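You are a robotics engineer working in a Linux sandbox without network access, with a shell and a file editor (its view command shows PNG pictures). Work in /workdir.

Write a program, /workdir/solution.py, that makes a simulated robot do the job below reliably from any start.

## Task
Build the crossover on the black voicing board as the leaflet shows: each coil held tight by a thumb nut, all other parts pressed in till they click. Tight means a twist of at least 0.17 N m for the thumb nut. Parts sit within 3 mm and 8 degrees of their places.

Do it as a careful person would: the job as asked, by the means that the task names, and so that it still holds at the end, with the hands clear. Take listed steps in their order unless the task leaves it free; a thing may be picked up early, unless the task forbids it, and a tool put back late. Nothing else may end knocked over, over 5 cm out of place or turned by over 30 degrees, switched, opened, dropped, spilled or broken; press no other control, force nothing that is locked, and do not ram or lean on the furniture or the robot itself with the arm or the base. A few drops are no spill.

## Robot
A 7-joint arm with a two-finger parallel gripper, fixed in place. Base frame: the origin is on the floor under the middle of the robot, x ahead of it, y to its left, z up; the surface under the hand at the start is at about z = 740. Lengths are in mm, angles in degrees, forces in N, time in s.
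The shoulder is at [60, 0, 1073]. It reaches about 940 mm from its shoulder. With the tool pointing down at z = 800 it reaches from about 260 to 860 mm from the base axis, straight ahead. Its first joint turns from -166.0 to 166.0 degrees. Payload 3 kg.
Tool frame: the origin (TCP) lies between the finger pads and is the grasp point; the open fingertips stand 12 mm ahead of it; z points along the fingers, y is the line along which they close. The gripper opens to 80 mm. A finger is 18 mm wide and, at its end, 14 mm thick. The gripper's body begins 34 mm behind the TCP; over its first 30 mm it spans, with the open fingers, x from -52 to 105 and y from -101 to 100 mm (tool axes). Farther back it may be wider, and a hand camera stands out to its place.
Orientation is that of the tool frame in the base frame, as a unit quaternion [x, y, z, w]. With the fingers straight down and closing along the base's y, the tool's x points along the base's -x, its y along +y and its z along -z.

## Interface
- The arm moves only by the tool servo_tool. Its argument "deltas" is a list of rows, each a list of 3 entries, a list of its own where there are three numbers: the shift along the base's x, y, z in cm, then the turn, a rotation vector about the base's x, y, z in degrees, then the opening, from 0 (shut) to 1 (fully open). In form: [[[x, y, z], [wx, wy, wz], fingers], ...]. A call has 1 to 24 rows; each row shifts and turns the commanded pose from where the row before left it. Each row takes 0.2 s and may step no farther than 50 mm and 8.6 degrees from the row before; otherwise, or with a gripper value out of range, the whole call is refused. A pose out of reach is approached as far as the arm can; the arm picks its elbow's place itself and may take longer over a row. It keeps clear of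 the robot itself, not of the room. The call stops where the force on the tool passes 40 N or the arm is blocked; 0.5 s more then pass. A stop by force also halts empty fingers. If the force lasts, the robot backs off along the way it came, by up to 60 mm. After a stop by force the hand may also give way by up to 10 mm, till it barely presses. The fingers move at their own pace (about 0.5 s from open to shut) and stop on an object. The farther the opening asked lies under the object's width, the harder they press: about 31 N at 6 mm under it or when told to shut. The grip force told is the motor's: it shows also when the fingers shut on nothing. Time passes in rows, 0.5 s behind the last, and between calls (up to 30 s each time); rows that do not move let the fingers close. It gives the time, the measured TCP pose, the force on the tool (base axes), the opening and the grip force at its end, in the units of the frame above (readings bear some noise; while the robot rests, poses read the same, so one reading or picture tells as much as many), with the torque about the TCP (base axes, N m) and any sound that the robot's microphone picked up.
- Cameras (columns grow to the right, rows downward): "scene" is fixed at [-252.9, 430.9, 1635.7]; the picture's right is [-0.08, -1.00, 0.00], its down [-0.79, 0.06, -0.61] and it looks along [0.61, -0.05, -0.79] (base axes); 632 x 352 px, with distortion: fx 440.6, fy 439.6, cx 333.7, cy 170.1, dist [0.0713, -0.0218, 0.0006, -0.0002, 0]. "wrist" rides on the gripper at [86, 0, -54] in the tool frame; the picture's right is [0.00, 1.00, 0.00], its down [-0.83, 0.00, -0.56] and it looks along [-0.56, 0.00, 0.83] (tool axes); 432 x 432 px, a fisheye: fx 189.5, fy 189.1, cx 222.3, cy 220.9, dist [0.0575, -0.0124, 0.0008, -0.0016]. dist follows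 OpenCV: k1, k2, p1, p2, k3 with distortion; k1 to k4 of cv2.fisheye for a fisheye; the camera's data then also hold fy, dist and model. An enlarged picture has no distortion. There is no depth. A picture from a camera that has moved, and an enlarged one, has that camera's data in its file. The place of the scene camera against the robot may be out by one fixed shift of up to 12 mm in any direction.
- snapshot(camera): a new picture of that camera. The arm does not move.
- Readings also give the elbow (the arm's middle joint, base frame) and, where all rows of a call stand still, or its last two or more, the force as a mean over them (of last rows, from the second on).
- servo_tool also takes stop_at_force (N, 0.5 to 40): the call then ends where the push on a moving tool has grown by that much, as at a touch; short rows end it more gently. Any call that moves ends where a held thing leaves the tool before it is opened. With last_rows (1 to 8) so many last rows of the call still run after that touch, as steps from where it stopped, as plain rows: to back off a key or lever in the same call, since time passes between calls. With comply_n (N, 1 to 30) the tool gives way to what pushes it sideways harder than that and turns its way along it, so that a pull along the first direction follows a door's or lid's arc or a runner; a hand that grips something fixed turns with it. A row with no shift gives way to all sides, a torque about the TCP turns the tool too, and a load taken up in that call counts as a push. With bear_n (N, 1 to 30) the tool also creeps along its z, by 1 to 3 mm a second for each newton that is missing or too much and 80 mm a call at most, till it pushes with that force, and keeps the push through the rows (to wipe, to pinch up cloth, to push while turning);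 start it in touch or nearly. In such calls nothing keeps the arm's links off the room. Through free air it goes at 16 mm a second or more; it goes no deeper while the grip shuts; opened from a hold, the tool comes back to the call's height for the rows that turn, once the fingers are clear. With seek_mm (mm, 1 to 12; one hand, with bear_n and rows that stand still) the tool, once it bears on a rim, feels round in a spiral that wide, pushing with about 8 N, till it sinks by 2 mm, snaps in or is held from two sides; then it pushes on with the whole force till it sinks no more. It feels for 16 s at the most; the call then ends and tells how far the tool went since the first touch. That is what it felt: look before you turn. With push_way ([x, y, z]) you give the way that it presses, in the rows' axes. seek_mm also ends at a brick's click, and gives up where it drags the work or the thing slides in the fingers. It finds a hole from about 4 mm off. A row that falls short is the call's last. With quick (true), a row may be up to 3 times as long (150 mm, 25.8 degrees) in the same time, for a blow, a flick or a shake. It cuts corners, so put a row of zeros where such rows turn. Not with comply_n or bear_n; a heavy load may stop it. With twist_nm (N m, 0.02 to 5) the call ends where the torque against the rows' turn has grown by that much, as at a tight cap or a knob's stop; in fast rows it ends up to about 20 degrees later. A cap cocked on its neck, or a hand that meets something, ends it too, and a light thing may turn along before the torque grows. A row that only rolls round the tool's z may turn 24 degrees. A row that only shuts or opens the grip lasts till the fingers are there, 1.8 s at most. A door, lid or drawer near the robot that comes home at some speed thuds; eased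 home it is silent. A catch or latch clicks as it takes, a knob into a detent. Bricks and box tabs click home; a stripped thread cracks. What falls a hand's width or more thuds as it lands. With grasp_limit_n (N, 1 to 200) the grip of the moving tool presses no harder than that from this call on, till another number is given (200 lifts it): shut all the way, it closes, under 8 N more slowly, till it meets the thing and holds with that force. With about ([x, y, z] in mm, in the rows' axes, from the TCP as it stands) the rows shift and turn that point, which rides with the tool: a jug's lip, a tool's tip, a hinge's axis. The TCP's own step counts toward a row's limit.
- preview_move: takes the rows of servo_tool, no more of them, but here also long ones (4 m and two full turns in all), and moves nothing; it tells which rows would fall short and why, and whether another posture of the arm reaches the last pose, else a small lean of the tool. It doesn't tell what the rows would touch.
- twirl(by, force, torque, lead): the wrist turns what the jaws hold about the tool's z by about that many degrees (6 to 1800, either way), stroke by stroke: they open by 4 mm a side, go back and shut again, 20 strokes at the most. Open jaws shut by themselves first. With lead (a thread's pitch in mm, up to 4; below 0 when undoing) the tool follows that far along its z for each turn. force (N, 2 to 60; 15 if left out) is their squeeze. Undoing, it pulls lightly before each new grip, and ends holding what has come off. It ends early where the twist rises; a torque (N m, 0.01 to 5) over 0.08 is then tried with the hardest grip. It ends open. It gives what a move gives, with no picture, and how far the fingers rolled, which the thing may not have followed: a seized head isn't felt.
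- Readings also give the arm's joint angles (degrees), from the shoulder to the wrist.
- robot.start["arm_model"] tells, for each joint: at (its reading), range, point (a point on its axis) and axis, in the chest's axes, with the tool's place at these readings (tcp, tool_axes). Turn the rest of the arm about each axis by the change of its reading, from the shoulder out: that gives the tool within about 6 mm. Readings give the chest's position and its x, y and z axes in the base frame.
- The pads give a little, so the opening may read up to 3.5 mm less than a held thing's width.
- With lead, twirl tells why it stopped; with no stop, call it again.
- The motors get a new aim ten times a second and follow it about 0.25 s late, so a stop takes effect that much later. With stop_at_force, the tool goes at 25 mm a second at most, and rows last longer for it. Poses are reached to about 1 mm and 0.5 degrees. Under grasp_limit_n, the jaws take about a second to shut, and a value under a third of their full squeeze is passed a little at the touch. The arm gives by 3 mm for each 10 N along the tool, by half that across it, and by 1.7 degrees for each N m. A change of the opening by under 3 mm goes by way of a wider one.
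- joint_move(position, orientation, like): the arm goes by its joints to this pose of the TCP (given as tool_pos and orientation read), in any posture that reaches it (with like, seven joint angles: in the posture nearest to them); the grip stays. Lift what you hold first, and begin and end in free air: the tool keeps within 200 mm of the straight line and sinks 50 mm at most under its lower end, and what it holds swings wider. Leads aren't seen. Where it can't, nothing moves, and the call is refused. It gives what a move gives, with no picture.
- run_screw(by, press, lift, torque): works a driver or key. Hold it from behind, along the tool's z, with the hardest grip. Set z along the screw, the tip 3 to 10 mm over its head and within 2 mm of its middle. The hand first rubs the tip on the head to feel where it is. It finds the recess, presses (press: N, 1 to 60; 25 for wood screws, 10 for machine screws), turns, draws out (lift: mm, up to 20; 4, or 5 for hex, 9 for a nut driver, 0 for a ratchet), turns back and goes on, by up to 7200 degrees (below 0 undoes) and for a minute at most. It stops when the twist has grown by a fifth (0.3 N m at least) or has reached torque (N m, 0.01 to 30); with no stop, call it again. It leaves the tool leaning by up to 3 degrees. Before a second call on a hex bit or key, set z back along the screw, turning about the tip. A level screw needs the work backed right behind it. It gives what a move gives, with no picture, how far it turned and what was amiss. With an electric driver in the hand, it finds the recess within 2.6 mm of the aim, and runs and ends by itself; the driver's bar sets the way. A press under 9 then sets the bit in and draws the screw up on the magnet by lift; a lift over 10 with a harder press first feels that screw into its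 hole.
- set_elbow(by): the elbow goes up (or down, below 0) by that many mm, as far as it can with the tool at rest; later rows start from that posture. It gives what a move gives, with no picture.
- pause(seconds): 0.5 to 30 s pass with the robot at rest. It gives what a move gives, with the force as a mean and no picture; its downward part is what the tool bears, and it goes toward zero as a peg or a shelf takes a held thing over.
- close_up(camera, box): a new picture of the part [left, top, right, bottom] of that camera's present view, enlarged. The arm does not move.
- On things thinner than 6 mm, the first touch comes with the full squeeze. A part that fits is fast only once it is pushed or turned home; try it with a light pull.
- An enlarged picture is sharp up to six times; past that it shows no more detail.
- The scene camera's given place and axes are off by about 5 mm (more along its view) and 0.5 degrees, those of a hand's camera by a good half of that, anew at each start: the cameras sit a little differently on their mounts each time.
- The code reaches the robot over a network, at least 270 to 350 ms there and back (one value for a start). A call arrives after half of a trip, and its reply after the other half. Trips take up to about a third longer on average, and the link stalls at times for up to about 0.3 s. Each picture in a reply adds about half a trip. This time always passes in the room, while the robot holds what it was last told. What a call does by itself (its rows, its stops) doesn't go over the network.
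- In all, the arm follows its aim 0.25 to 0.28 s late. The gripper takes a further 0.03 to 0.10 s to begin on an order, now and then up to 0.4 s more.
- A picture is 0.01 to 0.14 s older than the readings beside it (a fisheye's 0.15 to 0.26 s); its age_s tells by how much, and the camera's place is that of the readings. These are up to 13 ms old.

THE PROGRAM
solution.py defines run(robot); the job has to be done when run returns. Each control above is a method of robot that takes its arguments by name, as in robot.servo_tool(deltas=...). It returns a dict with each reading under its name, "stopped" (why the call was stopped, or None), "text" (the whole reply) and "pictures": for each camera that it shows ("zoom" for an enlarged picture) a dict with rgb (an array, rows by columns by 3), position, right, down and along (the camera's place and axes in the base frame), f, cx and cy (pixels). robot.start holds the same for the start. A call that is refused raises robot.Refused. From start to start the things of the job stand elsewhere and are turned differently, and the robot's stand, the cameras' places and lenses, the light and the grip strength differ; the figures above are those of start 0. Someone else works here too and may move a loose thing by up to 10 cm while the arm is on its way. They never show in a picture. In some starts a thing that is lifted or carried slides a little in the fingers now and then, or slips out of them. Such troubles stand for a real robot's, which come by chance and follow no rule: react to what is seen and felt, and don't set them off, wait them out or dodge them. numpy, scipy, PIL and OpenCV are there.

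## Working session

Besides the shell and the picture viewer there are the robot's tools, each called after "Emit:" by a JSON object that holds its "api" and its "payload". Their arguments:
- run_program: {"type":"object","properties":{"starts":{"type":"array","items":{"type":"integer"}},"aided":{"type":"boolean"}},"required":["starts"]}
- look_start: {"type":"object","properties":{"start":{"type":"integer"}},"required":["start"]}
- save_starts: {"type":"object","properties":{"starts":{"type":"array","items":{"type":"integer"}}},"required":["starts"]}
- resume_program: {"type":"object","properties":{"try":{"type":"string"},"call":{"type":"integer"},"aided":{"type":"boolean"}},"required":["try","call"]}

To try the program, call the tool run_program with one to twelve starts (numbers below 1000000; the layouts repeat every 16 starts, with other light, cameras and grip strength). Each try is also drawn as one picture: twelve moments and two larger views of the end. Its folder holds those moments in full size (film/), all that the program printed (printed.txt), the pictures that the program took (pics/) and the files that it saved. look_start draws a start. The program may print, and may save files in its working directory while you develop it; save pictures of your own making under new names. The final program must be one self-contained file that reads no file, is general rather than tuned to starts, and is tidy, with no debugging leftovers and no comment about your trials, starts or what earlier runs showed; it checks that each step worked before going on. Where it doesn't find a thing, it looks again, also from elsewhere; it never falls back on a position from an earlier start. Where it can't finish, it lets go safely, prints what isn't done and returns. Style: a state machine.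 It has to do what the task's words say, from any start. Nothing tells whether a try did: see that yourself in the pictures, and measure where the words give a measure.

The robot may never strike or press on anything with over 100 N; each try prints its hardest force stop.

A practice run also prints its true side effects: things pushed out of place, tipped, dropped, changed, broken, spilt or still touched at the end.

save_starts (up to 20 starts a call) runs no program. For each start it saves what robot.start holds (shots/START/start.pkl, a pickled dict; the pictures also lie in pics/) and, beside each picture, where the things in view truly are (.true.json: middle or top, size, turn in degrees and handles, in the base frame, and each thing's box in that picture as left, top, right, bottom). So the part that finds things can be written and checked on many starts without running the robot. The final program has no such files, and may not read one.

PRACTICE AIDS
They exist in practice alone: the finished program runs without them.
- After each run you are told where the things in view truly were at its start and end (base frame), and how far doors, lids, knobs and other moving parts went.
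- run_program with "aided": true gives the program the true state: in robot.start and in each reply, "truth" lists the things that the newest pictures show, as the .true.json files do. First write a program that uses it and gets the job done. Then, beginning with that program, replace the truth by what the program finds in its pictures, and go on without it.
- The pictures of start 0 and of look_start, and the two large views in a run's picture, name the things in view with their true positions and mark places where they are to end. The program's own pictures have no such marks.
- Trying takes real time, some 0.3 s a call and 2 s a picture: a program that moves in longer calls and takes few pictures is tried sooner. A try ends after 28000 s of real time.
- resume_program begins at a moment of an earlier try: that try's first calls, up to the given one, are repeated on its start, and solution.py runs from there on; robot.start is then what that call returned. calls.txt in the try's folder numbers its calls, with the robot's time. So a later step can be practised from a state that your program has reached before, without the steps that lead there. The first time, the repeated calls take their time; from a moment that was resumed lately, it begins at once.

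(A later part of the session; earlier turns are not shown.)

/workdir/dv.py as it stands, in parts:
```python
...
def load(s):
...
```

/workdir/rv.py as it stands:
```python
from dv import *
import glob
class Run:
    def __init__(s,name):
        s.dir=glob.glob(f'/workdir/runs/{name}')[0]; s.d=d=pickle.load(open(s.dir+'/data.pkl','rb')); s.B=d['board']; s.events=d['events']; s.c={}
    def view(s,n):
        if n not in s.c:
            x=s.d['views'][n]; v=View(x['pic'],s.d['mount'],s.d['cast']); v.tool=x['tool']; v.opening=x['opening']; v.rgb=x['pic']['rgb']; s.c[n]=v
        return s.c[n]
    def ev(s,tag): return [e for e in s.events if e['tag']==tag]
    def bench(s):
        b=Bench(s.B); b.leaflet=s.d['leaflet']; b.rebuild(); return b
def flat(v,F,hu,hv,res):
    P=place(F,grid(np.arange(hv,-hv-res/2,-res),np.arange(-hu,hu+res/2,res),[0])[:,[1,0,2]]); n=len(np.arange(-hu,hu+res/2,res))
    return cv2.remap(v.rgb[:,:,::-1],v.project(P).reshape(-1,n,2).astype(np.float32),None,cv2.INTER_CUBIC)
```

```bash
cd /workdir && awk '/INDUCED DROP terminal/{f=1} f' runs/029_start3/log.txt | cut -c1-190 | head -70; cat src/b_things.py | sed -n 1,270p
```

```text
    INDUCED DROP terminal block [136.2 -56.1  49.1] yaw -180 tilt 0
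    fell TRUE [ -38.5 -118.2 -101.5] yaw 92 tilt 90
carry: induced drop
> recover t=455 j3=-13
> survey t=459 j3=-14
    unwound [ 38. -15.  -0. 146.  -0.  49. -55.] 
    scan [35, 36, 37, 38, 39, 40, 41, 42] thumb n 0.81, orange  0.80, thumb n 0.76, thumb n 0.74, blue ca 0.68, red cap 0.66, grey co 0.65, yellow  0.64, cream c 0.63, termina 0.62, round c 
> inspect t=509 j3=-8
    unwound [ 46. -15.   2. 146.   1.  49.  20.] 
    scan [43, 44] termina 0.64, grey co 0.15 2s
    locate terminal block 0.71 [  95.6 -175.4  -11. ] yaw 92 tilt 90 TRUE [0.2 0.7 0.9] yaw -0 tilt 90 1s
    way aside [ 385.1 -120.   -11. ] yaw -75 tilt 90 22.0 [-0. -0.  8.] [ 357.   47. -319.   91.   -0.   -0.] [ 498.   11. -319.  -41.    0.    0.] 12s
> pick t=552 j3=-14
    w 21.1 grip [ 0.54 -0.    8.39]
> set_down t=578 j3=-4
      servo 8 [ 0.41 -0.1  -0.1 ] [-0.1 -0.  -0.3] F [-0.9, -0.6, 1.9] w 21.1   row 6: FORCE
> inspect t=595 j3=-41
    unwound [ 10. -15.   1. 146.   1.  49.  40.] 
    scan [45, 46] termina 0.63 2s
    locate terminal block 0.69 [ 384.7 -120.3  -11. ] yaw -75 tilt 90 TRUE [ 0.4 -0.1  0.9] yaw -0 tilt 90 1s
    unwound [  9. -15.   2. 146.   0.  49. -96.] 
    way aside [ 385.1 -120.   -11. ] yaw -75 tilt 90 24.0 [-0. -0.  8.] [ 497.   11. -319.   49.    0.    0.] [ 498.   11. -319.   49.    0.    0.] 12s
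> pick t=624 j3=2
    w 22.8 grip [ 0.53 -0.    7.79]
> set_down t=646 j3=-1
      servo 8 [0.09 0.35 0.1 ] [ 0.4 -0.1 -0.1] F [-0.3, 0.0, 0.9] w 22.8   row 6: FORCE
> inspect t=657 j3=0
    unwound [ 10. -15.   1. 146.   0.  49.  45.] 
    scan [47, 48] termina 0.69 2s
    locate terminal block 0.73 [ 385.5 -119.3  -11. ] yaw -75 tilt 90 TRUE [-0.4  0.4  0.9] yaw 0 tilt 90 1s
    way aside [ 385.1 -120.   -11. ] yaw -75 tilt 90 22.0 [-0. -0.  8.] [ 498.   11. -319.  139.    0.    0.] [ 498.   11. -319.  139.    0.    0.] 13s
> pick t=676 j3=-0
    w 21.3 grip [ 0.12 -0.    7.69]
> set_down t=705 j3=7
      servo 8 [ 0.68 -0.19  0.3 ] [ 0.5  0.4 -0.1] F [-0.9, 0.0, 0.5] w 21.3   row 6: FORCE
> inspect t=718 j3=10
    unwound [ 11. -15.   1. 146.  -0.  49.  20.] 
    scan [49, 50] termina 0.69, cream c 0.14 2s
    locate terminal block 0.72 [ 386.8 -124.8  -11. ] yaw -75 tilt 90 TRUE [-0.3  0.2  0.9] yaw -0 tilt 90 1s
    way aside [ 385.1 -120.   -11. ] yaw -75 tilt 90 22.0 [-0. -0.  8.] [ 494.   11. -319.  -40.    0.    0.] [ 498.   11. -319.  -41.    0.    0.] 13s
> pick t=739 j3=-0
    w 21.2 grip [-0.42 -0.    7.59]
> set_down t=768 j3=-16
      servo 8 [0.53 0.78 1.1 ] [ 0.  -0.1  0.3] F [0.0, 0.8, -0.1] w 21.2   row 5: FORCE
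> inspect t=780 j3=-18
    unwound [ 11. -15.   0. 146.   0.  49.  41.] 
    scan [51, 52] termina 0.66 2s
    locate terminal block 0.68 [ 385.4 -119.5  -11. ] yaw -75 tilt 90 TRUE [ 0.4 -0.1  0.9] yaw -0 tilt 90 1s
    unwound [ 10. -15.   0. 146.  -0.  49. -95.] 
    way aside [ 385.1 -120.   -11. ] yaw -75 tilt 90 22.0 [-0. -0.  8.] [ 498.   11. -319.  -41.    0.    0.] [ 498.   11. -319.  -41.    0.    0.] 12s
> pick t=807 j3=0
    w 21.2 grip [ 0.43 -0.    8.09]
> set_down t=838 j3=-2
      servo 8 [-0.22 -0.08 -0.2 ] [-0.3 -0.5  0.3] F [0.2, 0.3, 0.1] w 21.2   row 5: FORCE
> inspect t=853 j3=-3
    scan [53, 54] termina 0.66 2s
    locate terminal block 0.75 [ 385.5 -120.1  -11. ] yaw -75 tilt 90 TRUE [-0.4 -0.3  0.9] yaw -0 tilt 90 1s
    way aside [ 385.1 -120.   -11. ] yaw -75 tilt 90 24.0 [-0. -0.  8.] [ 498.   11. -319.   49.    0.    0.] [ 498.   11. -319.   49.    0.    0.] 12s
> pick t=865 j3=10
    w 23.0 grip [ 0.13 -0.    8.59]
> set_down t=893 j3=4
      servo 9 [0.4  0.08 0.  ] [-0.1  0.3  0.4] F [-0.5, -0.3, -0.6] w 23.0   row 6: FORCE
> inspect t=905 j3=5
    scan [55, 56] termina 0.70 2s
    locate terminal block 0.72 [ 385.4 -119.6  -11. ] yaw -75 tilt 90 TRUE [ 0.4 -0.1  0.9] yaw -0 tilt 90 1s
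    way aside [ 385.1 -120.   -11. ] yaw -75 tilt 90 24.0 [-0. -0.  8.] [ 498.   11. -319.   49.    0.    0.] [ 498.   11. -319.   49.    0.    0.] 13s
> pick t=918 j3=10
    w 23.3 grip [ 0.02 -0.    7.89]
> set_down t=947 j3=1
      servo 8 [ 0.01 -0.16 -0.2 ] [-0.  -0.  -0.1] F [-0.3, 0.1, -0.3] w 23.3   row 6: FORCE

# ---------------------------------------------------------------- shapes

class Solid:
    """A box (three sizes) or an upright cylinder (diameter and height) round a centre."""

    def __init__(self, size, centre=(0, 0, 0)):
        self.round = len(size) == 2
        self.half = np.array([size[0], size[-2], size[-1]]) / 2
        self.centre = np.array(centre, float)

    def crossing(self, points, ways, grow=0.0):
        """Where rays enter and leave the solid, as multiples of their ways."""
        start, half, ways = points - self.centre, self.half + grow, ways + 1e-9
        near, far = (-half * np.sign(ways) - start) / ways, (half * np.sign(ways) - start) / ways
        if self.round:
            a, b = np.sum(ways[..., :2] ** 2, -1), np.sum(start[..., :2] * ways[..., :2], -1)
            root = np.sqrt(np.maximum(b * b - a * (np.sum(start[..., :2] ** 2, -1) - half[0] ** 2), 0))
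            return np.maximum(near[..., 2], (-b - root) / a), np.minimum(far[..., 2], (root - b) / a)
        return reduce(np.maximum, near.T).T, reduce(np.minimum, far.T).T

    def holds(self, points, grow=0.0):
        off = abs(points - self.centre)
        if self.round:
            off[..., 0], off[..., 1] = np.hypot(off[..., 0], off[..., 1]), 0
        return (off < self.half + grow).all(-1)

    def hides(self, points, eye, grow=-0.2):
        near, far = self.crossing(points, eye - points, grow)
        return np.maximum(near, 0) < np.minimum(far, 1)

    def edges(self, step):
        if self.round:
            return [ring(self.centre + side * self.half * Z, self.half[0], step) for side in (-1, 1)]
        corners = self.centre + self.half * np.array(list(product((-1, 1), repeat=3)))
        return [line(a, b, step) for a in corners for b in corners if (a < b).sum() == 1 and (a <= b).all()]

    def flanks(self, eye, step):
        """The two straight sides of a cylinder's outline, for each eye."""
        towards = (eye - self.centre) * (1, 1, 0)
        inward = np.minimum(self.half[0] / (np.linalg.norm(towards, axis=-1, keepdims=True) + 1e-9), 1)
        across = np.cross(Z, unit(towards)) * np.sqrt(1 - inward ** 2)
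        axis = line(self.centre - self.half * Z, self.centre + self.half * Z, step)[:, :3]
        return np.concatenate([axis + self.half[0] * (unit(towards) * inward + side * across) for side in (-1, 1)], -2)

    def skin(self, step):
        points = shell(-self.half, self.half, step)
        if self.round:
            points[:, :2] = unit(points[:, :2]) * abs(points[:, :2]).max(1, keepdims=True)
        return points + self.centre


def line(start, end, step):
    """Points along an edge, each followed by the piece of edge that it stands for."""
    count = max(2, round(np.linalg.norm(np.subtract(end, start)) / step))
    piece = np.subtract(end, start) / count
    return np.c_[start + np.outer(np.arange(count) + 0.5, piece), np.tile(piece, (count, 1))]


def ring(centre, radius, step):
    spokes = circle(max(12, round(2 * np.pi * radius / step))) * radius
    return np.c_[centre + spokes, np.cross(Z, spokes) * 2 * np.pi / len(spokes)]


def loop(corners, step):
    return np.vstack([line(a, b, step) for a, b in zip(corners, np.roll(corners, -1, 0))])


def patch(points, normals):
    """Points on a part's surface, each followed by the normal there."""
    return np.c_[points, np.broadcast_to(normals, np.shape(points))]


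def faces(solid, step):
    """Patches all over a box, away from its edges."""
    points = solid.skin(step) - solid.centre
    outer = abs(points) > solid.half - 0.1
    return patch(points + solid.centre, np.sign(points) * outer)[outer.sum(1) == 1]


def belt(radius, heights):
    return np.vstack([patch(circle(16) * radius + Z * z, circle(16)) for z in heights])


def lids(radii, heights):
    return np.vstack([patch(circle(12) * r + Z * z, Z * np.sign(z)) for r in radii for z in heights])


@dataclass(frozen=True)
class Paint:
    """Log ratios of red and of blue to green, against the table's, and whether it stands out dark or pale or may glint."""
    red: float
    blue: float
    dark: bool = False
    pale: bool = False
    shiny: bool = False


COPPER, BRASS, BLACK = Paint(0.6, -0.42), Paint(0.2, -0.9, shiny=True), Paint(0.01, 0.02, dark=True)
LEG = 7


@dataclass(eq=False)
class Kind:
    """What one sort of part looks like. Its frame lies in the middle of the body, z up as it sits on the board."""
    name: str
    body: Solid
    solids: list
    paints: dict
    marks: list
    rests: tuple = (Z,)     # the directions that may point up when it lies still
    pitch: float = 0        # between its two legs, if it has any
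    hold: Solid = None      # what the fingers meet, if not the whole body

    def __post_init__(self):
        self.step = np.clip(self.body.half.sum() / 16, 2, 8)
        self.legs = [Solid((2, LEG), (side * self.pitch / 2, 0, -self.body.half[2] - LEG / 2))
                     for side in (-1, 1) if self.pitch]
        self.edges = np.vstack([edge for solid in self.solids for edge in solid.edges(self.step)] + self.marks)
        self.hull = self.body.skin(2 * self.step)
        self.skin = np.vstack([self.hull] + [leg.skin(4) for leg in self.legs])
        self.spins = self.body.round and not self.pitch

    def outline(self, eye, legs):
        """Points and pieces of the edges, for eyes given in the part's frame."""
        edges = [np.broadcast_to(self.edges, (len(eye),) + self.edges.shape)]
        for solid in self.solids + self.legs * legs:
            if solid.round and solid.half[2] > 1.5:
                points = solid.flanks(eye, self.step)
                edges.append(np.concatenate([points, 0 * points + 4 * solid.half * Z / points.shape[1]], -1))
        edges = np.concatenate(edges, 1)
        return edges[..., :3], edges[..., 3:]

    def hides(self, points, eye):
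        return np.any([solid.hides(points, eye) for solid in self.solids], 0)


def coil(name, diameter, height, paint):
    ends = (-height / 2, height / 2)
    flanges = [Solid((diameter, 2), Z * (z - np.sign(z))) for z in ends]
    winding = Solid((diameter - 5.6, height - 4))
    return Kind(name, Solid((diameter, height)), flanges + [winding],
                {paint: lids((0.2 * diameter, 0.4 * diameter), ends), COPPER: belt(winding.half[0], (-height / 5, 0))},
                [ring(Z * z, 3.5, 1) for z in ends], (Z, X))


def resistor(name, paint):
    seams = [loop([(x, -5.8, -5.8), (x, 5.8, -5.8), (x, 5.8, 5.8), (x, -5.8, 5.8)], 2.5) for x in (-22, 22)]
    return Kind(name, Solid((56, 12, 12)), [Solid((55.4, 11.6, 11.6))], {paint: faces(Solid((44, 12, 12)), 4)}, seams)


def terminal():
    screws = [ring((x, 0, 12), 3.5, 1.5) for x in (-5.2, 5.2)]
    mouths = [loop([(x - 3, y, 0), (x + 3, y, 0), (x + 3, y, 7), (x - 3, y, 7)], 2) for x in (-5.1, 5.1) for y in (-7, 7)]
    body = Solid((22, 14, 24))
    plastic = faces(body, 2.5)
    x, y, z = plastic[:, :3].T
    bare = ~((abs(abs(x) - 5.1) < 4) & np.where(z > 11, abs(y) < 4, abs(z - 3.5) < 4))
    return Kind("terminal block", body, [Solid((21.5, 13.5, 23.5))], {Paint(-0.6, -0.38): plastic[bare][::2]},
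                screws + mouths, (Z, Y, X, -Z))


def thumb_nut():
    knurl, collar = Solid((24.3, 8.6), Z * 2.4), Solid((14, 5), -Z * 4.5)
    return Kind("thumb nut", Solid((25, 14)), [knurl, collar],
                {BRASS: np.vstack([lids((4, 10), (7, -2)), belt(12.2, (0, 2, 4))])},
                [ring(Z * z, 4.3, 1.5) for z in (-7, 7)], (Z, -Z, X), hold=knurl)


def box_capacitor(name, size, pitch, paint):
    body = Solid(size)
    return Kind(name, body, [Solid(np.subtract(size, 0.6))], {paint: faces(body, 5)}, [], (Z, Y, X, -Z), pitch)


def round_capacitor():
    sleeve = np.vstack([belt(12.5, (-16, -10, 0, 10, 16)), lids((11,), (19,)), lids((4, 9), (-19,))])
    return Kind("round capacitor", Solid((25, 38)), [Solid((24.8, 37.2))], {BLACK: sleeve},
                [ring(Z * 19, 9.9, 2)], (Z, Y, -Z), 10)


def leaflet():
    sheet = Solid((423, 307, 1), (0, 153.5, -0.5))
    panels = ([(79, 12, 0), (191, 12, 0), (191, 81, 0), (79, 81, 0)], [(-61, 39, 0), (43, 9, 0), (62, 62, 0), (-38, 91, 0)])
    return Kind("leaflet", sheet, [sheet], {Paint(0.02, -0.04): faces(sheet, 30)}, [loop(p, 6) for p in panels])


# ---------------------------------------------------------------- the bench and the leaflet's steps

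BOARD = (320, 200, 18)
RINGS = ((-108, 60, 29.6), (-25, 60, 24.6), (45, 60, 19.6))                     # u, v, radius
SOCKETS = ((-75, -6, 44, 22, 30), (-8, -6, 34, 18, 22.5), (50, -6, 28, 15, 15),  # u, v, length, width, pitch
           (122, 62, 24, 18, 10), (122, 2, 24, 18, 10))
FRAMES = {"LOW": (-136, -2), "IN": (-136, -50), "HIGH": (136, -56)}
CLIPS = ((-68, -68), (2, -68), (72, -68))
SOCKET_TOP, FRAME_TOP, CLIP_TOP, STUD_OVER_COIL = 8, 9, 13, 12.5
TRAY = Solid((140, 170, 15), (274, 25, -10.5))
TABLE = ((-490, -240), (465, 330))                                               # the working area's corners
TEST_GEAR = Solid((260, 700, 95), (-635, 100, 29.5))

WHITE_RESISTOR = resistor("white resistor", Paint(0.01, -0.01, pale=True))
GREEN_RESISTOR = resistor("green resistor", Paint(-0.27, -0.2))
TERMINAL, NUT, ROUND_CAPACITOR = terminal(), thumb_nut(), round_capacitor()
COILS = (coil("cream coil", 56, 26, Paint(0.04, -0.13)), coil("orange coil", 46, 22, Paint(0.42, -0.5)),
         coil("grey coil", 36, 19, Paint(-0.01, 0.02)))
BOX_CAPACITORS = (box_capacitor("red capacitor", (42, 20, 32), 30, Paint(0.8, -0.04)),
                  box_capacitor("blue capacitor", (32, 16, 26), 22.5, Paint(-0.32, 0.48)),
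                  box_capacitor("yellow capacitor", (26, 13, 21), 15, Paint(0.1, -0.95)))
KINDS = (WHITE_RESISTOR, GREEN_RESISTOR, TERMINAL, NUT, ROUND_CAPACITOR, *COILS, *BOX_CAPACITORS)
LEAFLET, LEAFLET_LEAN = leaflet(), 30


@dataclass(eq=False)
class Slot:
    """A part's place on the board; entry is how far above its seat the part first meets its holder."""
    name: str
    kind: Kind
    u: float
    v: float
    floor: float
    entry: float

    @property
    def clicks(self):
        return self.kind not in (NUT, *COILS)

    def seat(self, board):
        return board @ shift(self.u, self.v, self.floor + self.kind.body.half[2])

    def seats(self, board):
        """The seat in all turns that are alike."""
        return self.seat(board) @ turn(Z, np.arange(0, 360, 30 if self.kind.spins else 180))


def leaflet_steps():
    """All places, in the order of the leaflet's steps."""
    resistors = (WHITE_RESISTOR, GREEN_RESISTOR, WHITE_RESISTOR)
    studs = [(f"L{i + 1}", kind, u, v, 2 * kind.body.half[2]) for i, (kind, (u, v, _)) in enumerate(zip(COILS, RINGS))]
    capacitors = BOX_CAPACITORS + (ROUND_CAPACITOR,) * 2
    return ([Slot(f"R{i + 1}", kind, *at, 4, CLIP_TOP - 4) for i, (kind, at) in enumerate(zip(resistors, CLIPS))]
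            + [Slot(name, TERMINAL, *at, 0, FRAME_TOP) for name, at in FRAMES.items()]
            + [Slot(name, kind, u, v, 0, height + STUD_OVER_COIL) for name, kind, u, v, height in studs]
            + [Slot(name, NUT, u, v, height, STUD_OVER_COIL) for name, _, u, v, height in studs]
            + [Slot(f"C{i + 1}", kind, *at[:2], SOCKET_TOP, LEG) for i, (kind, at) in enumerate(zip(capacitors, SOCKETS))])


def fixtures():
    """All that is fixed to the bench, in the board's frame."""
    def block(u, v, *size):
        return Solid(size, (u, v, size[-1] / 2))

    return ([Solid(BOARD, -Z * BOARD[2] / 2), TRAY, TEST_GEAR]
            + [block(u, v, length, width, SOCKET_TOP) for u, v, length, width, _ in SOCKETS]
            + [block(u, v, 28, 20, FRAME_TOP) for u, v in FRAMES.values()]
            + [block(u + side * 26, v, 10, 20, CLIP_TOP) for u, v in CLIPS for side in (-1, 1)]
            + [block(u, v, 6, 2 * kind.body.half[2] + STUD_OVER_COIL) for kind, (u, v, _) in zip(COILS, RINGS)])


CAMERA = pose(np.array([[0, 1, 0], [-0.8269, 0, -0.5623], [-0.5623, 0, 0.8269]]).T, (86, 0, -54))
PAD = (9, -10, 12)              # a finger pad's half width, and where it begins and ends along the tool's z
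PALM = -34


def finger_solids(opening):
    return [Solid((width, thickness, high - low), (0, side * (opening + thickness) / 2, (low + high) / 2))
            for side in (-1, 1) for width, thickness, low, high in ((18, 14, -6, 12), (20, 19, -16, -6), (22, 24, PALM, -16))]


HAND_BODY = (Solid((48, 202, 40), (0, 0, -54)), Solid((66, 214, 46), (0, 0, -92)), Solid((34, 42, 42), (-36, 0, -65)))
CAMERA_BODY = np.vstack([place(CAMERA, Solid((32, 30, 30), -Z * 19).skin(6)), Solid((70, 18, 30), (60, 0, -88)).skin(9)])
WRIST = np.vstack([Solid((184, 55), -Z * 137).skin(25), Solid((124, 140), -Z * 230).skin(25)])
```

```bash
cd /workdir && cat runs/029_start6/log.txt | cut -c1-200 | head -75
```

```text
> locate_board t=0 j3=1
    board [295.08 452.32 758.  ] -45.0 0.63
    board [291.39 453.14 758.  ] -45.0 0.66
> calibrate t=11 j3=-22
    cal [289.73 452.28 757.59] -44.99 [-0.86  1.61 -3.46] [ 0.19  0.32 -0.17] 0.075 3s
> survey t=61 j3=-14
    unwound [ 28. -15.   1. 146.  -0.  49.   1.] 
    leaflet [-98.8 192.2 -18. ] yaw 5 tilt 60 1.11 6s
    scan [10, 11, 12, 13, 14, 15, 16, 17] orange  0.81, blue ca 0.69, termina 0.69, yellow  0.68, cream c 0.68, termina 0.68, grey co 0.68, green r 0.67, thumb n 0.67, thumb n 0.65, red cap 0.64, term
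> inspect t=115 j3=-3
    scan [18, 19] white r 0.49, grey co 0.24, termina 0.23, grey co 0.16 2s
    locate white resistor 0.53 [  34.7 -178.3  -12. ] yaw 128 tilt 0 TRUE [-0.4  0.1  0.4] yaw -180 tilt 0 0s
    way fit 12.0 [-0. -0.  8.] [ 328.   67. -319.   16.    0.    0.] [ 472.   74. -297.   61.    0.   -0.] 1s
> pick t=157 j3=19
    w 10.9 grip [ 0.39 -0.    7.91]
    INDUCED DROP white resistor [  -1.2 -134.7   44.2] yaw 147 tilt 0
    fell TRUE [ 22.9 -23.8 -93.7] yaw -13 tilt 0
carry: induced drop
> recover t=176 j3=30
> survey t=179 j3=31
    unwound [ 68. -15.   2. 146.   0.  49. -33.] 
    unwound [ 92. -15.   2. 146.   1.  49. -54.] 
    unwound [ 44. -15.   1. 146.  -0.  49. -56.] 
    scan [20, 21, 22, 23, 24, 25, 26, 27] thumb n 0.81, orange  0.76, thumb n 0.75, red cap 0.70, cream c 0.69, blue ca 0.67, yellow  0.62, grey co 0.60, white r 0.60, termina 0.59, green r 0.59, thum
> inspect t=240 j3=-11
    unwound [ 63. -15.   2. 146.   1.  49.  19.] 
    scan [28, 29] white r 0.53, white r 0.17, white r 0.17, white r 0.17, white r 0.16, white r 0.15, white r 0.14 2s
    locate white resistor 0.16 [ 26.9 -81.   21.2] yaw 74 tilt 63 TRUE [ -5.4 -77.4 -32.8] yaw -120 tilt 0 15s
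    locate white resistor 0.17 [-19.  -87.7  25.1] yaw -74 tilt 124 TRUE [ 40.6 -70.7 -36.7] yaw 28 tilt 0 16s
    locate white resistor 0.11 [ 12.3 -94.4  -2.1] yaw 0 tilt 163 TRUE [  9.2 -64.   -9.5] yaw -46 tilt 0 17s
    locate white resistor 0.18 [ 50.  -67.4  17.7] yaw 154 tilt 81 TRUE [-28.5 -91.  -29.3] yaw 160 tilt 0 17s
    locate white resistor 0.21 [ 42.3 -63.8  -5.7] yaw -34 tilt 111 TRUE [-20.8 -94.6  -5.8] yaw -12 tilt 0 17s
inspect: the white resistor is not where it seemed to be
> recover t=287 j3=-7
> look_around t=320 j3=-7
    unwound [ 70. -15.   0. 146.   0.  49.  45.] 
    scan [30, 31] termina 0.57, white r 0.48, white r 0.21, white r 0.20 4s
> inspect t=339 j3=-21
    unwound [ 55. -15.   1. 146.   0.  49. -47.] 
    scan [32, 33] white r 0.40 2s
    locate white resistor 0.43 [  21.4 -158.6  -12. ] yaw 134 tilt 0 TRUE [0.2 0.2 0.4] yaw 180 tilt 0 0s
    way fit 12.0 [-0. -0.  8.] [ 351.   68. -319.   21.    0.    0.] [ 472.   74. -297.   61.    0.   -0.] 1s
> pick t=361 j3=-4
    w 11.3 grip [ 0.42 -0.    8.01]
    hand 34 0.50 [0. 0. 0.] [0. 0. 0.] TRUE [-0.3  0.6  0.1] yaw -180 tilt 0 | expected 
> insert t=384 j3=5
      servo 7 [0.19 0.27 4.6 ] [ 0.1  0.  -0. ] F [0.2, 0.0, 0.4] w 11.3   row 6: FORCE
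      servo 8 bear_n=8 seek_mm=4 [-0.02  0.34  1.  ] [ 0.1  0.  -0. ] F [-0.03, -0.85, 5.79] w 11.3 snap  row 8: it sank and bears again, or is held from two sides
    seat TRUE [-0.2  0.8  1.4] yaw 180 tilt 0
R1: the white resistor is in place
> inspect t=395 j3=4
    scan [35, 36] thumb n 0.73, thumb n 0.71, green r 0.55, white r 0.17 2s
    locate green resistor 0.57 [-225.4 -184.8  -12. ] yaw 84 tilt 0 TRUE [0.2 0.3 0.4] yaw 180 tilt 0 0s
    way aside [-241.1 -180.   -12. ] yaw -165 tilt 0 56.0 [-0. -0.  8.] [ 485.   97. -319.   32.    0.   -0.] [ 500.   98. -319.  142.    0.    0.] 23s
> pick t=408 j3=10
    w 54.9 grip [ 0.03 -0.    8.11]
> set_down t=447 j3=2
      servo 7 [-0.15  0.26  0.3 ] [-0.   0.3 -0.3] F [-0.2, -1.0, 1.2] w 54.9   row 5: FORCE
> inspect t=461 j3=20
    unwound [  96.  -15.    2.  146.    0.   49. -135.] 
    scan [37, 38] thumb n 0.74, thumb n 0.59, green r 0.58 3s
    locate green resistor 0.57 [-241.  -180.4  -12. ] yaw -166 tilt 0 TRUE [0.2 0.1 0.4] yaw 180 tilt 0 0s
    unwound [ 95. -15.   2. 146.   0.  49. -71.] 
    way aside [-241.1 -180.   -12. ] yaw -75 tilt 0 56.0 [-0. -0.  8.] [ 500.   98. -319.  -39.    0.    0.] [ 500.   98. -319.   52.   -0.    0.] 22s
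> pick t=492 j3=2
    w 54.9 grip [ 0.13 -0.    8.31]
> set_down t=527 j3=-0
      servo 8 [-0.66 -0.23 -0.4 ] [-0.2 -0.1 -0.2] F [-0.8, -1.2, 1.2] w 54.9   row 6: FORCE
> inspect t=542 j3=15
    scan [39, 40] thumb n 0.73, thumb n 0.64, green r 0.50, white r 0.19 2s
    locate green resistor 0.56 [-242.2 -180.5  -12. ] yaw 105 tilt 0 TRUE [0.1 0.3 0.4] yaw 0 tilt 0 0s
    unwound [ 95. -15.   2. 146.   1.  50. -96.] 
    way aside [-241.1 -180.   -12. ] yaw 75 tilt 0 56.0 [-0. -0.  8.] [ 501.   98. -319.   52.    0.   -0.] [ 500.   98. -319.   22.    0.   -0.] 20s
> pick t=563 j3=2
    w 55.1 grip [ 0.3  -0.    8.11]
```

```bash
cd /workdir && cat src/d_match.py src/e_bench.py; sed -n 1,118p src/a_geometry.py | grep -n "^def \|^[A-Z]" 
```

```text
# ---------------------------------------------------------------- finding parts

SURE, LIKELY, FAINT = 0.42, 0.25, 0.14       # ratings of a match


class Sight:
    """A view prepared for matching: how well each pixel fits each slant of edge, and each paint."""
    SLANTS = 12

    def __init__(self, view, target, res=0.75, held=False):
        self.view, self.held = view, held
        self.scale = min(1.0, view.grain(target) / res)
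        self.res = view.grain(target) / self.scale
        self.image = cv2.resize(view.image, None, fx=self.scale, fy=self.scale, interpolation=cv2.INTER_AREA)
        dx, dy = (cv2.Sobel(blur(self.image, 0.7), cv2.CV_32F, *order, scale=0.125) for order in ((1, 0), (0, 1)))
        cos, sin = np.sum(dx * dx - dy * dy, -1), np.sum(2 * dx * dy, -1)
        power = np.hypot(cos, sin) + 1e-9
        sharp = np.maximum(np.sqrt(power) - 0.8 * blur(np.sqrt(power), 2.5), 0)
        self.sharp = sharp / (sharp + 0.01)
        cos, sin = (blur(part * self.sharp / power, 0.8) for part in (cos, sin))
        slants = np.arange(self.SLANTS) * 2 * np.pi / self.SLANTS
        self.edges = np.stack([cos * np.cos(a) + sin * np.sin(a) for a in slants]).astype(np.float32)
        self.painted = {}

    def standing_out(self, operation, width):
        kernel = np.ones((int(width / self.res) | 1,) * 2, np.uint8)
        return cv2.morphologyEx(blur(self.image[..., 0], 1), operation, kernel)

    def paint(self, paint):
        if paint not in self.painted:
            colour, tint = np.array([paint.red, paint.blue], np.float32), self.image[..., 1:]
            share = np.clip(tint @ colour / (colour @ colour), 0.6, 1.5)
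            spread = (0.16 if paint.dark else 0.06) + 0.2 * np.linalg.norm(colour) * share
            fit = np.exp(-np.sum((tint - share[..., None] * colour) ** 2, -1) / spread ** 2 / 2)
            if paint.dark and not self.held:
                fit *= np.clip((self.standing_out(cv2.MORPH_BLACKHAT, 43) - 0.55) / 0.3, 0, 1)
            if paint.pale and not self.held:
                fit *= np.clip((self.standing_out(cv2.MORPH_TOPHAT, 24) - 0.05) / 0.08, 0, 1)
            if paint.shiny:
                glint = np.clip((self.standing_out(cv2.MORPH_TOPHAT, 30) - 0.1) / 0.15, 0, 1)
                fit = np.maximum(fit, glint * cv2.dilate(blur(fit, 1), np.ones((int(24 / self.res) | 1,) * 2, np.uint8)))
            self.painted[paint] = fit
        return self.painted[paint]

    def cells(self, pixels):
        """Indices into a flattened map."""
        column, row = np.rint((pixels + 0.5) * self.scale - 0.5).astype(np.int64).T
        return (row * self.image.shape[1] + column).T

    def visible(self, kind, frames, local):
        """Base-frame points and whether each is in sight, for points of a part at several poses."""
        eye, points = self.view.pose[:3, 3], place(frames, local)
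        seen = ~kind.hides(local, place(inverse(frames), [eye])) & self.view.shows(points)
        return points, seen & ~self.view.behind_fingers(points) if self.held else seen

    def outline(self, kind, frames, legs=True):
        """Points of a part's edges, their pixels, the normals there and their weights."""
        local, pieces = kind.outline(place(inverse(frames), [self.view.pose[:3, 3]]), legs)
        points, seen = self.visible(kind, frames, local)
        pixels = self.view.project(points)
        along = self.view.project(place(frames, local + pieces)) - pixels
        return points, pixels, unit(along[..., ::-1] * (1, -1)), seen * np.linalg.norm(along, axis=-1)

    def scores(self, kind, frames, offsets, legs=True):
        """For each pose and each offset from it, how well all four sides and all paints fit: 0 to about 0.8."""
        eye, middle = self.view.pose[:3, 3], frames[:, :3, 3].mean(0)
        moves = self.cells(self.view.project(middle + offsets) - self.view.project(middle) + 0.5 / self.scale - 0.5)

        def sums(values, cells, weights):
            return np.array([w[..., used] @ values.take(c[used, None] + moves, mode="clip") for c, w, used
                             in zip(cells, weights.astype(np.float32), weights.any(1))])

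        _, pixels, normals, weights = self.outline(kind, frames, legs)
        outward = heading(normals) + 180 * (np.sum(normals * (pixels - self.view.project(frames[:, None, :3, 3])), -1) < 0)
        main = np.angle(np.sum(weights * np.exp(4j * np.radians(outward)), 1, keepdims=True), deg=True) / 4
        weights = weights[:, None] * (np.rint((outward - main) / 90)[:, None] % 4 == np.arange(4)[:, None])
        weights *= self.view.grain(middle)
        slant = np.rint(outward / 180 * self.SLANTS).astype(int) % self.SLANTS
        lengths = weights.sum(2, keepdims=True) + 1e-6
        sides = np.maximum(sums(self.edges, self.cells(pixels) + slant * self.sharp.size, weights) / lengths, 0)
        score = np.exp(np.sum(np.log(sides + 0.05) * lengths ** 0.5, 1) / np.sum(lengths ** 0.5, 1)) - 0.05
        score *= np.minimum(lengths.sum(1) / (3 * kind.body.half.sum()), 1)
        for paint, local in kind.paints.items():
            points, seen = self.visible(kind, frames, local[:, :3])
            facing = np.sum(unit(eye - points) * (place(frames, local[:, :3] + local[:, 3:]) - points), -1)
            weights = (seen * np.maximum(facing - 0.2, 0))[:, None]
            share = (sums(self.paint(paint), self.cells(self.view.project(points)), weights) + 0.3) / (weights.sum(2, keepdims=True) + 0.5)
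            score *= np.minimum(share[:, 0] / 0.6, 1)
        return score


def spread(step, *reaches):
    """Offsets on a grid that reaches so far along each axis."""
    return grid(*(span(-reach, reach, step) for reach in reaches))


def match(sights, kind, frames, offsets, legs=True):
    """The rating and the pose of the best of some poses, each tried at all offsets."""
    scores = np.mean([sight.scores(kind, frames, offsets, legs) for sight in sights], 0)
    best, offset = np.unravel_index(scores.argmax(), scores.shape)
    return scores.max(), pose(position=offsets[offset]) @ frames[best]


def rating(sights, kind, frame, legs=True):
    return float(np.mean([sight.scores(kind, frame[None], np.zeros((1, 3)), legs) for sight in sights]))


def refine(sights, kind, frame, slack, axes=np.eye(3), legs=True, reaches=(2.0, 1.2, 0.7, 0.5)):
    """Pulls a pose onto the nearest edges; slack says how far it may shift along and turn about the axes."""
    basis, state = np.kron(np.eye(2), axes) * slack, np.zeros(6)
    for reach in reaches:
        now, system, pull = nudged(frame, basis @ state), np.eye(6), -state
        for sight in sights:
            view = sight.view
            points, pixels, normals, weights = (a[0] for a in sight.outline(kind, now[None], legs))
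            size = view.grain(now[:3, 3])
            steps = np.linspace(-reach, reach, 21) * max(1, size / 0.35)
            profile = pixels[:, None] + normals[:, None] * steps[:, None] / size
            strength = np.linalg.norm(sample(view.image, profile + normals[:, None] * 0.8)
                                      - sample(view.image, profile - normals[:, None] * 0.8), axis=-1)
            tops = (strength[:, 1:-1] >= strength[:, :-2]) & (strength[:, 1:-1] > strength[:, 2:])
            worth = tops * strength[:, 1:-1] / (strength[:, 1:-1] + 0.06) * np.exp(-(steps[1:-1] / steps[-1]) ** 2)
            gaps, trust = steps[1:-1][worth.argmax(1)], worth.max(1) ** 2 * weights * size / 0.5
            moves = np.stack([(basis[:3, k] + np.cross(np.radians(basis[3:, k]), points - now[:3, 3])) for k in range(6)])
            slopes = np.sum((view.project(points + moves * 1e-3) - pixels) * normals, -1).T * size * 1e3
            system, pull = system + slopes.T @ (slopes * trust[:, None]), pull + slopes.T @ (gaps * trust)
        state = state + np.linalg.solve(system, pull)
    return nudged(frame, basis @ state)


def upended(up):
    """The least turn that brings a direction of a part to the top."""
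    return turn(unit(np.cross(up, Z)) if abs(up[2]) < 0.999 else X, angle(up, Z))


def resting(kind, turns, point, legs=True):
    """Poses with these turns whose lowest point lies on the level of a point."""
    skin = kind.skin if legs else kind.hull
    return pose(turns[..., :3, :3], point - np.multiply.outer(np.min(turns[..., 2, :3] @ skin.T, -1), Z))


def rest_turns(kind, ups, step=10):
    turns = []
    for up in ups:
        level = abs(up[2]) > 0.999
        turns += [turn(Z, yaw) @ upended(up) for yaw in ([0] if level and kind.body.round else range(0, 180 if level else 360, step))]
    return np.array(turns)


def spot(sight, kind, turns, tiles, least):
    """Rated poses of all parts of a kind that a view shows on some tiles, which are 40 mm wide."""
    probes = tiles[:, None] + spread(4, 20, 20, 0) + Z * kind.body.half[2]
    cells, shown = sight.cells(sight.view.project(probes)), sight.view.shows(probes)
    promising = (blur(sight.paint(next(iter(kind.paints))), 2).take(cells, mode="clip") * shown).max(1) > 0.45
    found = []
    for tile in tiles[promising]:
        score, frame = match([sight], kind, resting(kind, turns, tile, legs=False), spread(1.5, 22, 22, 0), legs=False)
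        if score > least / 2:
            around = about_origin(frame, turn(Z, span(-6, 6, 3)))
            found.append(match([sight], kind, around, spread(1, 5, 5, 0), legs=False))
    return [(score, frame) for score, frame in found if score > least]


def polish(sights, kind, frame, axes, ways, steps):
    """Climbs to the best rating by turns about some axes and shifts along some ways, in ever smaller steps."""
    for step in steps:
        turns = pose(rotation(spread(1, *[1] * len(axes)) @ np.reshape(axes, (-1, 3)) * step * 3)) if len(axes) else np.eye(4)[None]
        offsets = spread(1, *[3] * len(ways)) @ np.array(ways) * step / 2
        frame = match(sights, kind, about_origin(frame, turns), offsets, legs=False)[1]
    return frame


def any_turn(kind):
    """Turns of a part to all sides, about 14 degrees apart."""
    index = np.arange(220)
    height = 1 - (index + 0.5) / 110
    ups = np.c_[np.sqrt(1 - height[:, None] ** 2) * np.c_[np.cos(2.4 * index), np.sin(2.4 * index)], height]
    tilts = inverse(np.array([upended(up) for up in ups]))
    return (tilts[:, None] @ turn(Z, [0] if kind.body.round else np.arange(0, 180, 15))).reshape(-1, 4, 4)


def locate(views, kind, frame, floor, tumbled):
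    """The rating and the exact pose of a part that two views show near a pose: upright on a floor, unless tumbled."""
    sights, ups = [Sight(view, frame[:3, 3], 0.5) for view in views], kind.rests if tumbled else [Z]
    frame = match(sights, kind, resting(kind, rest_turns(kind, ups, 6), floor, legs=False), spread(1, 9, 9, 0), legs=False)[1]
    nearby = pose(position=spread(4, 8, 8, 0))[:, None] @ about_origin(frame, turn(Z, span(-4, 4, 1)))
    frame = match(sights, kind, nearby.reshape(-1, 4, 4), spread(0.5, 2, 2, 0), legs=False)[1]
    flat = refine(sights, kind, frame, (3, 3, 0, 0, 0, 8), legs=False)
    score = rating(sights, kind, flat, legs=False)
    if not tumbled or (score > SURE and (flat[2, 2] > 0.99 or not kind.body.round)):
        return score, flat
    coarse, middle = [Sight(view, floor, res=1.4) for view in views], np.r_[frame[:2, 3], floor[2] + kind.body.half.min() + 6]
    starts = [match(coarse, kind, pose(turns[:, :3, :3], middle), spread(2, 12, 12, 14), legs=False)
              for turns in np.array_split(any_turn(kind), 10)]
    starts = [flat] + [start for _, start in sorted(starts, key=lambda start: -start[0])[:4]]
    frames = [refine(sights, kind, polish(sights, kind, start, [X, Y, Z], [X, Y, Z], (2, 1.4, 1, 0.6)), (3, 3, 3, 8, 8, 8), legs=False)
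              for start in starts]
    rated = [(rating(sights, kind, frame, legs=False) - 0.06, frame) for frame in frames]
    return max([(score, flat)] + rated, key=lambda pair: pair[0])


def find_legs(views, kind, frame):
    """How well the legs of a part that lies on its side are seen, and its pose with the legs where they are."""
    turns = turn(Z, np.arange(0, 180, 3) if kind.body.round else [0])
    frames = np.concatenate([frame @ turns, frame @ turn(X, 180) @ turns])
    legs = Kind("legs", kind.body, [kind.body], {}, [], pitch=kind.pitch)
    fits = 0
    for view in views:
        sight = Sight(view, frame[:3, 3], res=0.35)
        local = np.concatenate([leg.flanks(place(inverse(frames), [view.pose[:3, 3]]), 0.7) for leg in kind.legs], 1)
        points, seen = sight.visible(legs, frames, local)
        pixels = view.project(points)
        slant = np.rint((heading(view.project(place(frames, local + Z)) - pixels) + 90) / 180 * Sight.SLANTS).astype(int)
        cells = sight.cells(pixels[:, None] + spread(1, 2, 2)[:, None] * 0.3 / view.grain(frame[:3, 3]))
        fit = sight.edges.take(cells + (slant % Sight.SLANTS * sight.sharp.size)[:, None], mode="clip")
        fits = fits + np.sum(fit * seen[:, None], 2).max(1) / (seen.sum(1) + 10) / len(views)
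    return fits.max(), frames[fits.argmax()]


def find_leaflet(views, table):
    """The pose of the leaflet's sheet, which leans back behind the board, and its rating."""
    sights = [Sight(view, table[:3, 3], res=2.5) for view in views]
    leans = turn(Z, span(-21, 21, 3)) @ turn(X, 90 - LEAFLET_LEAN)
    found = [match(sights, LEAFLET, table @ shift(u, v) @ leans, spread(3, 12, 12, 0))
             for u, v in grid(span(-168, 168, 24), span(130, 298, 24))]
    frame = refine(sights, LEAFLET, max(found, key=lambda f: f[0])[1], (9, 9, 0, 0, 0, 3), reaches=(3, 2, 1, 1))
    return frame, rating(sights, LEAFLET, frame) * len(sights)

# ---------------------------------------------------------------- what stands where

@dataclass(eq=False)
class Part:
    kind: Kind
    frame: np.ndarray
    score: float = 1.0
    slot: Slot = None

    def gap(self, other):
        """The least distance between this part and another."""
        return cKDTree(place(self.frame, self.kind.skin)).query(place(other.frame, other.kind.skin))[0].min()

    def overlaps(self, other):
        """Whether the two would fill much of the same room."""
        return any(b.kind.body.holds(place(inverse(b.frame) @ a.frame, a.kind.hull * 0.7)).mean() > 0.1
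                   for a, b in ((self, other), (other, self)) if apart(a.frame, b.frame) < 60)


class Relief:
    """The height of all things over the bench, on a 1 mm grid in the board's frame."""
    CORNER, SHAPE = np.array([-770, -430]), (1000, 1400)

    def __init__(self, board, heights=None):
        self.board, self.back = board, inverse(board)
        self.heights = np.full(self.SHAPE, -BOARD[2], np.float32) if heights is None else heights

    def stamp(self, solid, frame):
        corners = place(self.back @ frame, solid.centre + solid.half * np.array(list(product((-1, 1), repeat=3))))
        low, high = (np.clip(np.rint(edge(corners[:, :2], 0)) - self.CORNER, 0, np.flip(self.SHAPE) - 1).astype(int)
                     for edge in (np.min, np.max))
        cells = grid(range(low[0], high[0] + 1), range(low[1], high[1] + 1))
        local = inverse(frame) @ self.board
        near, far = solid.crossing(place(local, np.c_[cells + self.CORNER, np.zeros(len(cells))]), -local[:3, 2], 0.2)
        column, row = cells[near < far].T
        self.heights[row, column] = np.maximum(self.heights[row, column], -near[near < far])

    def widened(self, margin):
        return Relief(self.board, cv2.dilate(self.heights, cv2.getStructuringElement(cv2.MORPH_ELLIPSE, (2 * margin + 1,) * 2)))

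    def flooded(self, level):
        return Relief(self.board, np.maximum(self.heights, level))

    def depth(self, points):
        """How far points, given in the board's frame, lie under the relief."""
        cells = np.clip(np.rint(points[..., :2] - self.CORNER).astype(int), 0, np.flip(self.SHAPE) - 1)
        return self.heights[cells[..., 1], cells[..., 0]] - points[..., 2]

    def sinking(self, frames, cloud):
        """How far a cloud of points must rise at each pose to be clear; below 0 it is clear by that much."""
        if frames.ndim > 2 and len(frames) > 100:
            return np.concatenate([self.sinking(some, cloud) for some in np.array_split(frames, len(frames) // 50)])
        return self.depth(place(self.back @ frames, cloud)).max(-1)


class Bench:
    def __init__(self, board):
        self.board, self.leaflet, self.parts = board, None, []
        self.rebuild()

    def rebuild(self):
        self.back, self.table = inverse(self.board), raised(self.board, -BOARD[2])
        self.fixed = Relief(self.board)
        for solid in fixtures():
            self.fixed.stamp(solid, self.board)
        if self.leaflet is None:
            self.fixed.stamp(Solid((900, 307, 400), (0, 153.5, -200)), self.table @ shift(y=110) @ turn(X, 90 - LEAFLET_LEAN))
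        else:
            self.fixed.stamp(Solid((429, 310, 200), (0, 153.5, -98)), self.leaflet)

    def relief(self, without=None):
        relief = Relief(self.board, self.fixed.heights.copy())
        for part in self.parts:
            for solid in [part.kind.body, *part.kind.legs] * (part is not without):
                relief.stamp(solid, part.frame)
        return relief

    def loose(self, kind=None):
        return [part for part in self.parts if part.slot is None and kind in (None, part.kind)]

    def ground(self, points):
        """The points of the table, the tray or the board that lie under some points."""
        local = place(self.back, points) * (1, 1, 0) - Z * BOARD[2]
        for solid in fixtures()[:2]:
            over = (abs(local - solid.centre)[..., :2] < solid.half[:2]).all(-1)
            local[..., 2] = np.where(over, solid.centre[2] + solid.half[2], local[..., 2])
        return place(self.board, local)

    def tiles(self):
        return self.ground(place(self.board, grid(*(span(low + 15, high - 15, 40) for low, high in zip(*TABLE)), [0])))

    def hides(self, points, eye):
        """Whether the leaflet or a fitted part stands between some points and an eye."""
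        hidden = np.zeros(points.shape[:-1], bool)
        screens = [(part.kind, part.frame) for part in self.parts if part.slot] + [(LEAFLET, self.leaflet)]
        for kind, frame in screens:
            if frame is not None:
                hidden |= kind.body.hides(place(inverse(frame), points), place(inverse(frame), eye), 1)
        return hidden

    def on_board(self, part):
        return (abs(place(self.back, part.frame[:3, 3])[:2]) < np.divide(BOARD[:2], 2)).all()

    def allows(self, kind, frame):
        """Whether a loose part could be there: on the table and inside nothing that is fixed or fitted."""
        at = place(self.back, frame[:3, 3])[:2]
        inside = self.fixed.depth(place(self.back @ frame, kind.hull)) > 5
        fitted = any(apart(frame, part.frame) < part.kind.body.half.min() + 6 for part in self.parts if part.slot)
        return (at > TABLE[0]).all() and (at < TABLE[1]).all() and inside.mean() < 0.08 and not fitted

3:Lengths are in mm and angles in degrees. A pose is a 4x4 matrix in the base frame.
4:The board's frame has u to the right, v toward the leaflet and its origin in the middle of the top face.
17:X, Y, Z = np.eye(3)
22:def pose(rotation=np.eye(3), position=(0, 0, 0)):
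30:def shift(x=0, y=0, z=0):
34:def rotation(vector):
39:def turn(axis, degrees):
43:def rotvec(matrix):
47:def inverse(frame):
52:def place(frame, points):
57:def nudged(frame, step):
63:def raised(frame, height):
67:def unit(vector):
71:def dot(a, b):
75:def wrap(degrees, low=-180):
79:def heading(vector):
83:def angle(a, b):
87:def apart(a, b):
91:def turned_by(a, b):
96:def about_origin(frame, turns):
101:def circle(count):
106:def grid(*axes):
110:def span(low, high, step):
114:def shell(low, high, step):
```

```bash
cd /workdir && for s in 5 7 11; do echo "=== $s"; awk '/INDUCED DROP terminal/{f=1} f' runs/029_start$s/log.txt | grep -v "unwound\|^> \|scan" | cut -c1-170 | tail -n +1 | awk '/will not lie/{exit} {print}' | awk -v s=$s '{a[NR]=$0} END{st=1; for(i=1;i<=NR;i++) if(a[i]~/INDUCED DROP/) st=i; for(i=st;i<st+16&&i<=NR;i++) print a[i]}'; done; python3 - <<'E'
import pickle
from rv import *
for s in range(12):
    d=pickle.load(open(f'runs/029_start{s}/data.pkl','rb'))
    t=d['events'][-1]['truth']
    print(s,[(x['name'][:8],x['tilt']) for x in t if x['tilt']>3])
E
```

```text
=== 5
    INDUCED DROP terminal block [ -3.5 -49.5  50.7] yaw 178 tilt 0
    fell TRUE [-20.5  18.1 -84. ] yaw -82 tilt 90
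carry: induced drop
    locate terminal block 0.75 [-22.9 -30.8   7. ] yaw -174 tilt 90 TRUE [0.1 0.1 0.4] yaw -0 tilt 90 1s
    way aside [-141.7 -180.   -11. ] yaw -30 tilt 90 22.0 [-0. -0.  8.] [ 503.   16. -300.  -10.   -0.   -0.] [ 422.   38. -318.  112.    0.    0.] 12s
    w 21.2 grip [-0.2  -0.    8.46]
      servo 7 [-0.51 -0.32  0.2 ] [-0.1 -0.5 -0.1] F [-0.6, 0.0, 1.2] w 21.2   row 5: FORCE
    locate terminal block 0.72 [-142.4 -180.8  -11. ] yaw -30 tilt 90 TRUE [0.5 0.2 0.4] yaw -0 tilt 90 1s
    way aside [-141.7 -180.   -11. ] yaw -30 tilt 90 22.0 [-0. -0.  8.] [ 422.   38. -318.  112.    0.    0.] [ 422.   38. -318.  112.    0.    0.] 12s
    w 21.2 grip [ 0.36 -0.    7.96]
      servo 8 [ 2.08 -0.42  0.2 ] [-0.2 -0.2  0.3] F [0.7, -0.6, 0.4] w 21.2   row 6: FORCE
    locate terminal block 0.73 [-139.8 -180.2  -11. ] yaw -29 tilt 90 TRUE [-0.1 -0.4  0.4] yaw -1 tilt 90 1s
    way aside [-141.7 -180.   -11. ] yaw -30 tilt 90 22.0 [-0. -0.  8.] [ 420.   37. -318.  114.    0.    0.] [ 422.   38. -318.  112.    0.    0.] 11s
    w 21.2 grip [ 0.12 -0.    7.56]
      servo 8 [-1.85  0.16  0.3 ] [-0.4 -0.4 -0.1] F [-0.1, -0.5, 1.8] w 21.2   row 6: FORCE
    locate terminal block 0.70 [-143.5 -179.9  -11. ] yaw -30 tilt 90 TRUE [-0.4  0.3  0.4] yaw -0 tilt 90 1s
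=== 7
    INDUCED DROP terminal block [135.1 -54.7  51. ] yaw 180 tilt 0
    fell TRUE [110.4 -96.9 -96.6] yaw -132 tilt 180
carry: induced drop
    locate terminal block 0.76 [ 245.8 -151.5   -6. ] yaw -131 tilt 180 TRUE [0.1 0.1 0.2] yaw -1 tilt 180 1s
    way aside [ 385.1 -130.    -6. ] yaw -101 tilt 180 30.0 [ 0. -0.  2.] [ 406.  -26. -319.   95.    0.    0.] [ 501.  -40. -319.  139.    0.    0.] 11s
    w 24.7 grip [ 0.25 -0.    1.98]
      servo 8 [ 1.46  1.71 -0.4 ] [-0.3 -0.1 -0.4] F [-1.2, -0.2, -0.3] w 24.6   row 5: FORCE
    locate terminal block 0.68 [ 387. -128.   -6.] yaw -103 tilt 180 TRUE [-0.  -0.6  0.2] yaw -0 tilt 180 1s
    way aside [ 385.1 -130.    -7. ] yaw -30 tilt 90 14.0 [ 4. -0. 16.] [ 490.  -41. -315.  208.   25.  -46.] [ 502.  -40. -307.  100.   37.    7.] 25s
    w 13.2 grip [ 4.04 -0.   15.87]
      servo 7 [-0.11 -1.03  0.1 ] [ 0.  -0.6  0.3] F [-0.4, -0.2, -0.6] w 13.1   row 5: FORCE
    locate terminal block 0.64 [ 384.5 -130.3   -7. ] yaw -29 tilt 90 TRUE [ 0.5 -0.2  0.2] yaw 1 tilt 90 1s
    way aside [ 385.1 -130.    -7. ] yaw -30 tilt 90 14.0 [-0. -0.  4.] [ 500.  -40. -318.  100.    0.    0.] [ 501.  -40. -318.  100.    0.    0.] 18s
    w 13.7 grip [ 1.08 -0.    4.38]
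      servo 7 [-1.76 -0.05 -0.  ] [-0.4  0.2  0.3] F [0.0, -0.2, 0.4] w 13.7   row 6: FORCE
    locate terminal block 0.67 [ 383.4 -130.    -7. ] yaw -30 tilt 90 TRUE [ 0.6 -0.5  0.2] yaw 2 tilt 90 1s
=== 11
    INDUCED DROP terminal block [-136.6  -50.1   63.7] yaw 180 tilt 0
    fell TRUE [  0.9  49.7 -93.1] yaw 90 tilt 0
carry: induced drop
    locate terminal block 0.66 [-91.1  56.4   7. ] yaw -28 tilt 90 TRUE [-0.3 -0.4  0.4] yaw 180 tilt 90 0s
    locate terminal block 0.59 [-91.   56.4   7. ] yaw 152 tilt 91 TRUE [-0.3 -0.4  0.5] yaw -0 tilt 90 19s
    way aside [ -52.3 -180.   -11. ] yaw -75 tilt 90 24.0 [-0. -0.  8.] [ 733.   65. -300.   43.    0.    0.] [ 499.   70. -318.  -10.    0.   -0.] 10s
    w 23.3 grip [ 0.18 -0.    8.05]
      servo 8 [ 0.2   0.83 -0.  ] [-0.1  0.2 -0.3] F [0.1, -0.6, 0.8] w 23.3   row 6: FORCE
    locate terminal block 0.74 [ -52.5 -179.3  -11. ] yaw -75 tilt 90 TRUE [ 0.1 -0.1  0.4] yaw 179 tilt 90 1s
    way aside [ -52.3 -180.   -11. ] yaw -75 tilt 90 24.0 [-0. -0.  8.] [ 500.   70. -318.  -10.    0.   -0.] [ 499.   70. -318.  -10.    0.   -0.] 9s
    w 23.2 grip [-0.31 -0.    8.15]
      servo 8 [-0.35  0.73 -0.4 ] [-0.  -0.   0.2] F [0.7, -0.3, -0.3] w 23.2   row 6: FORCE
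    locate terminal block 0.65 [ -52.7 -179.3  -11. ] yaw -76 tilt 90 TRUE [ 0.3 -0.2  0.4] yaw -179 tilt 90 1s
    way aside [ -52.3 -180.   -11. ] yaw -75 tilt 90 24.0 [-0. -0.  8.] [ 500.   70. -318.  -11.    0.   -0.] [ 499.   70. -318.  -10.    0.   -0.] 11s
    w 23.3 grip [ 0.27 -0.    7.55]
      servo 8 [ 0.09 -0.13 -0.1 ] [-0.1 -0.1 -0.3] F [0.5, -0.4, -0.1] w 23.3   row 6: FORCE
0 [('cream co', 180)]
1 []
2 []
3 [('terminal', 90), ('round ca', 42)]
4 [('round ca', 16)]
5 [('terminal', 90), ('round ca', 90)]
6 [('round ca', 35)]
7 [('terminal', 90)]
8 []
9 [('orange c', 180)]
10 []
11 [('terminal', 90), ('round ca', 90)]
```

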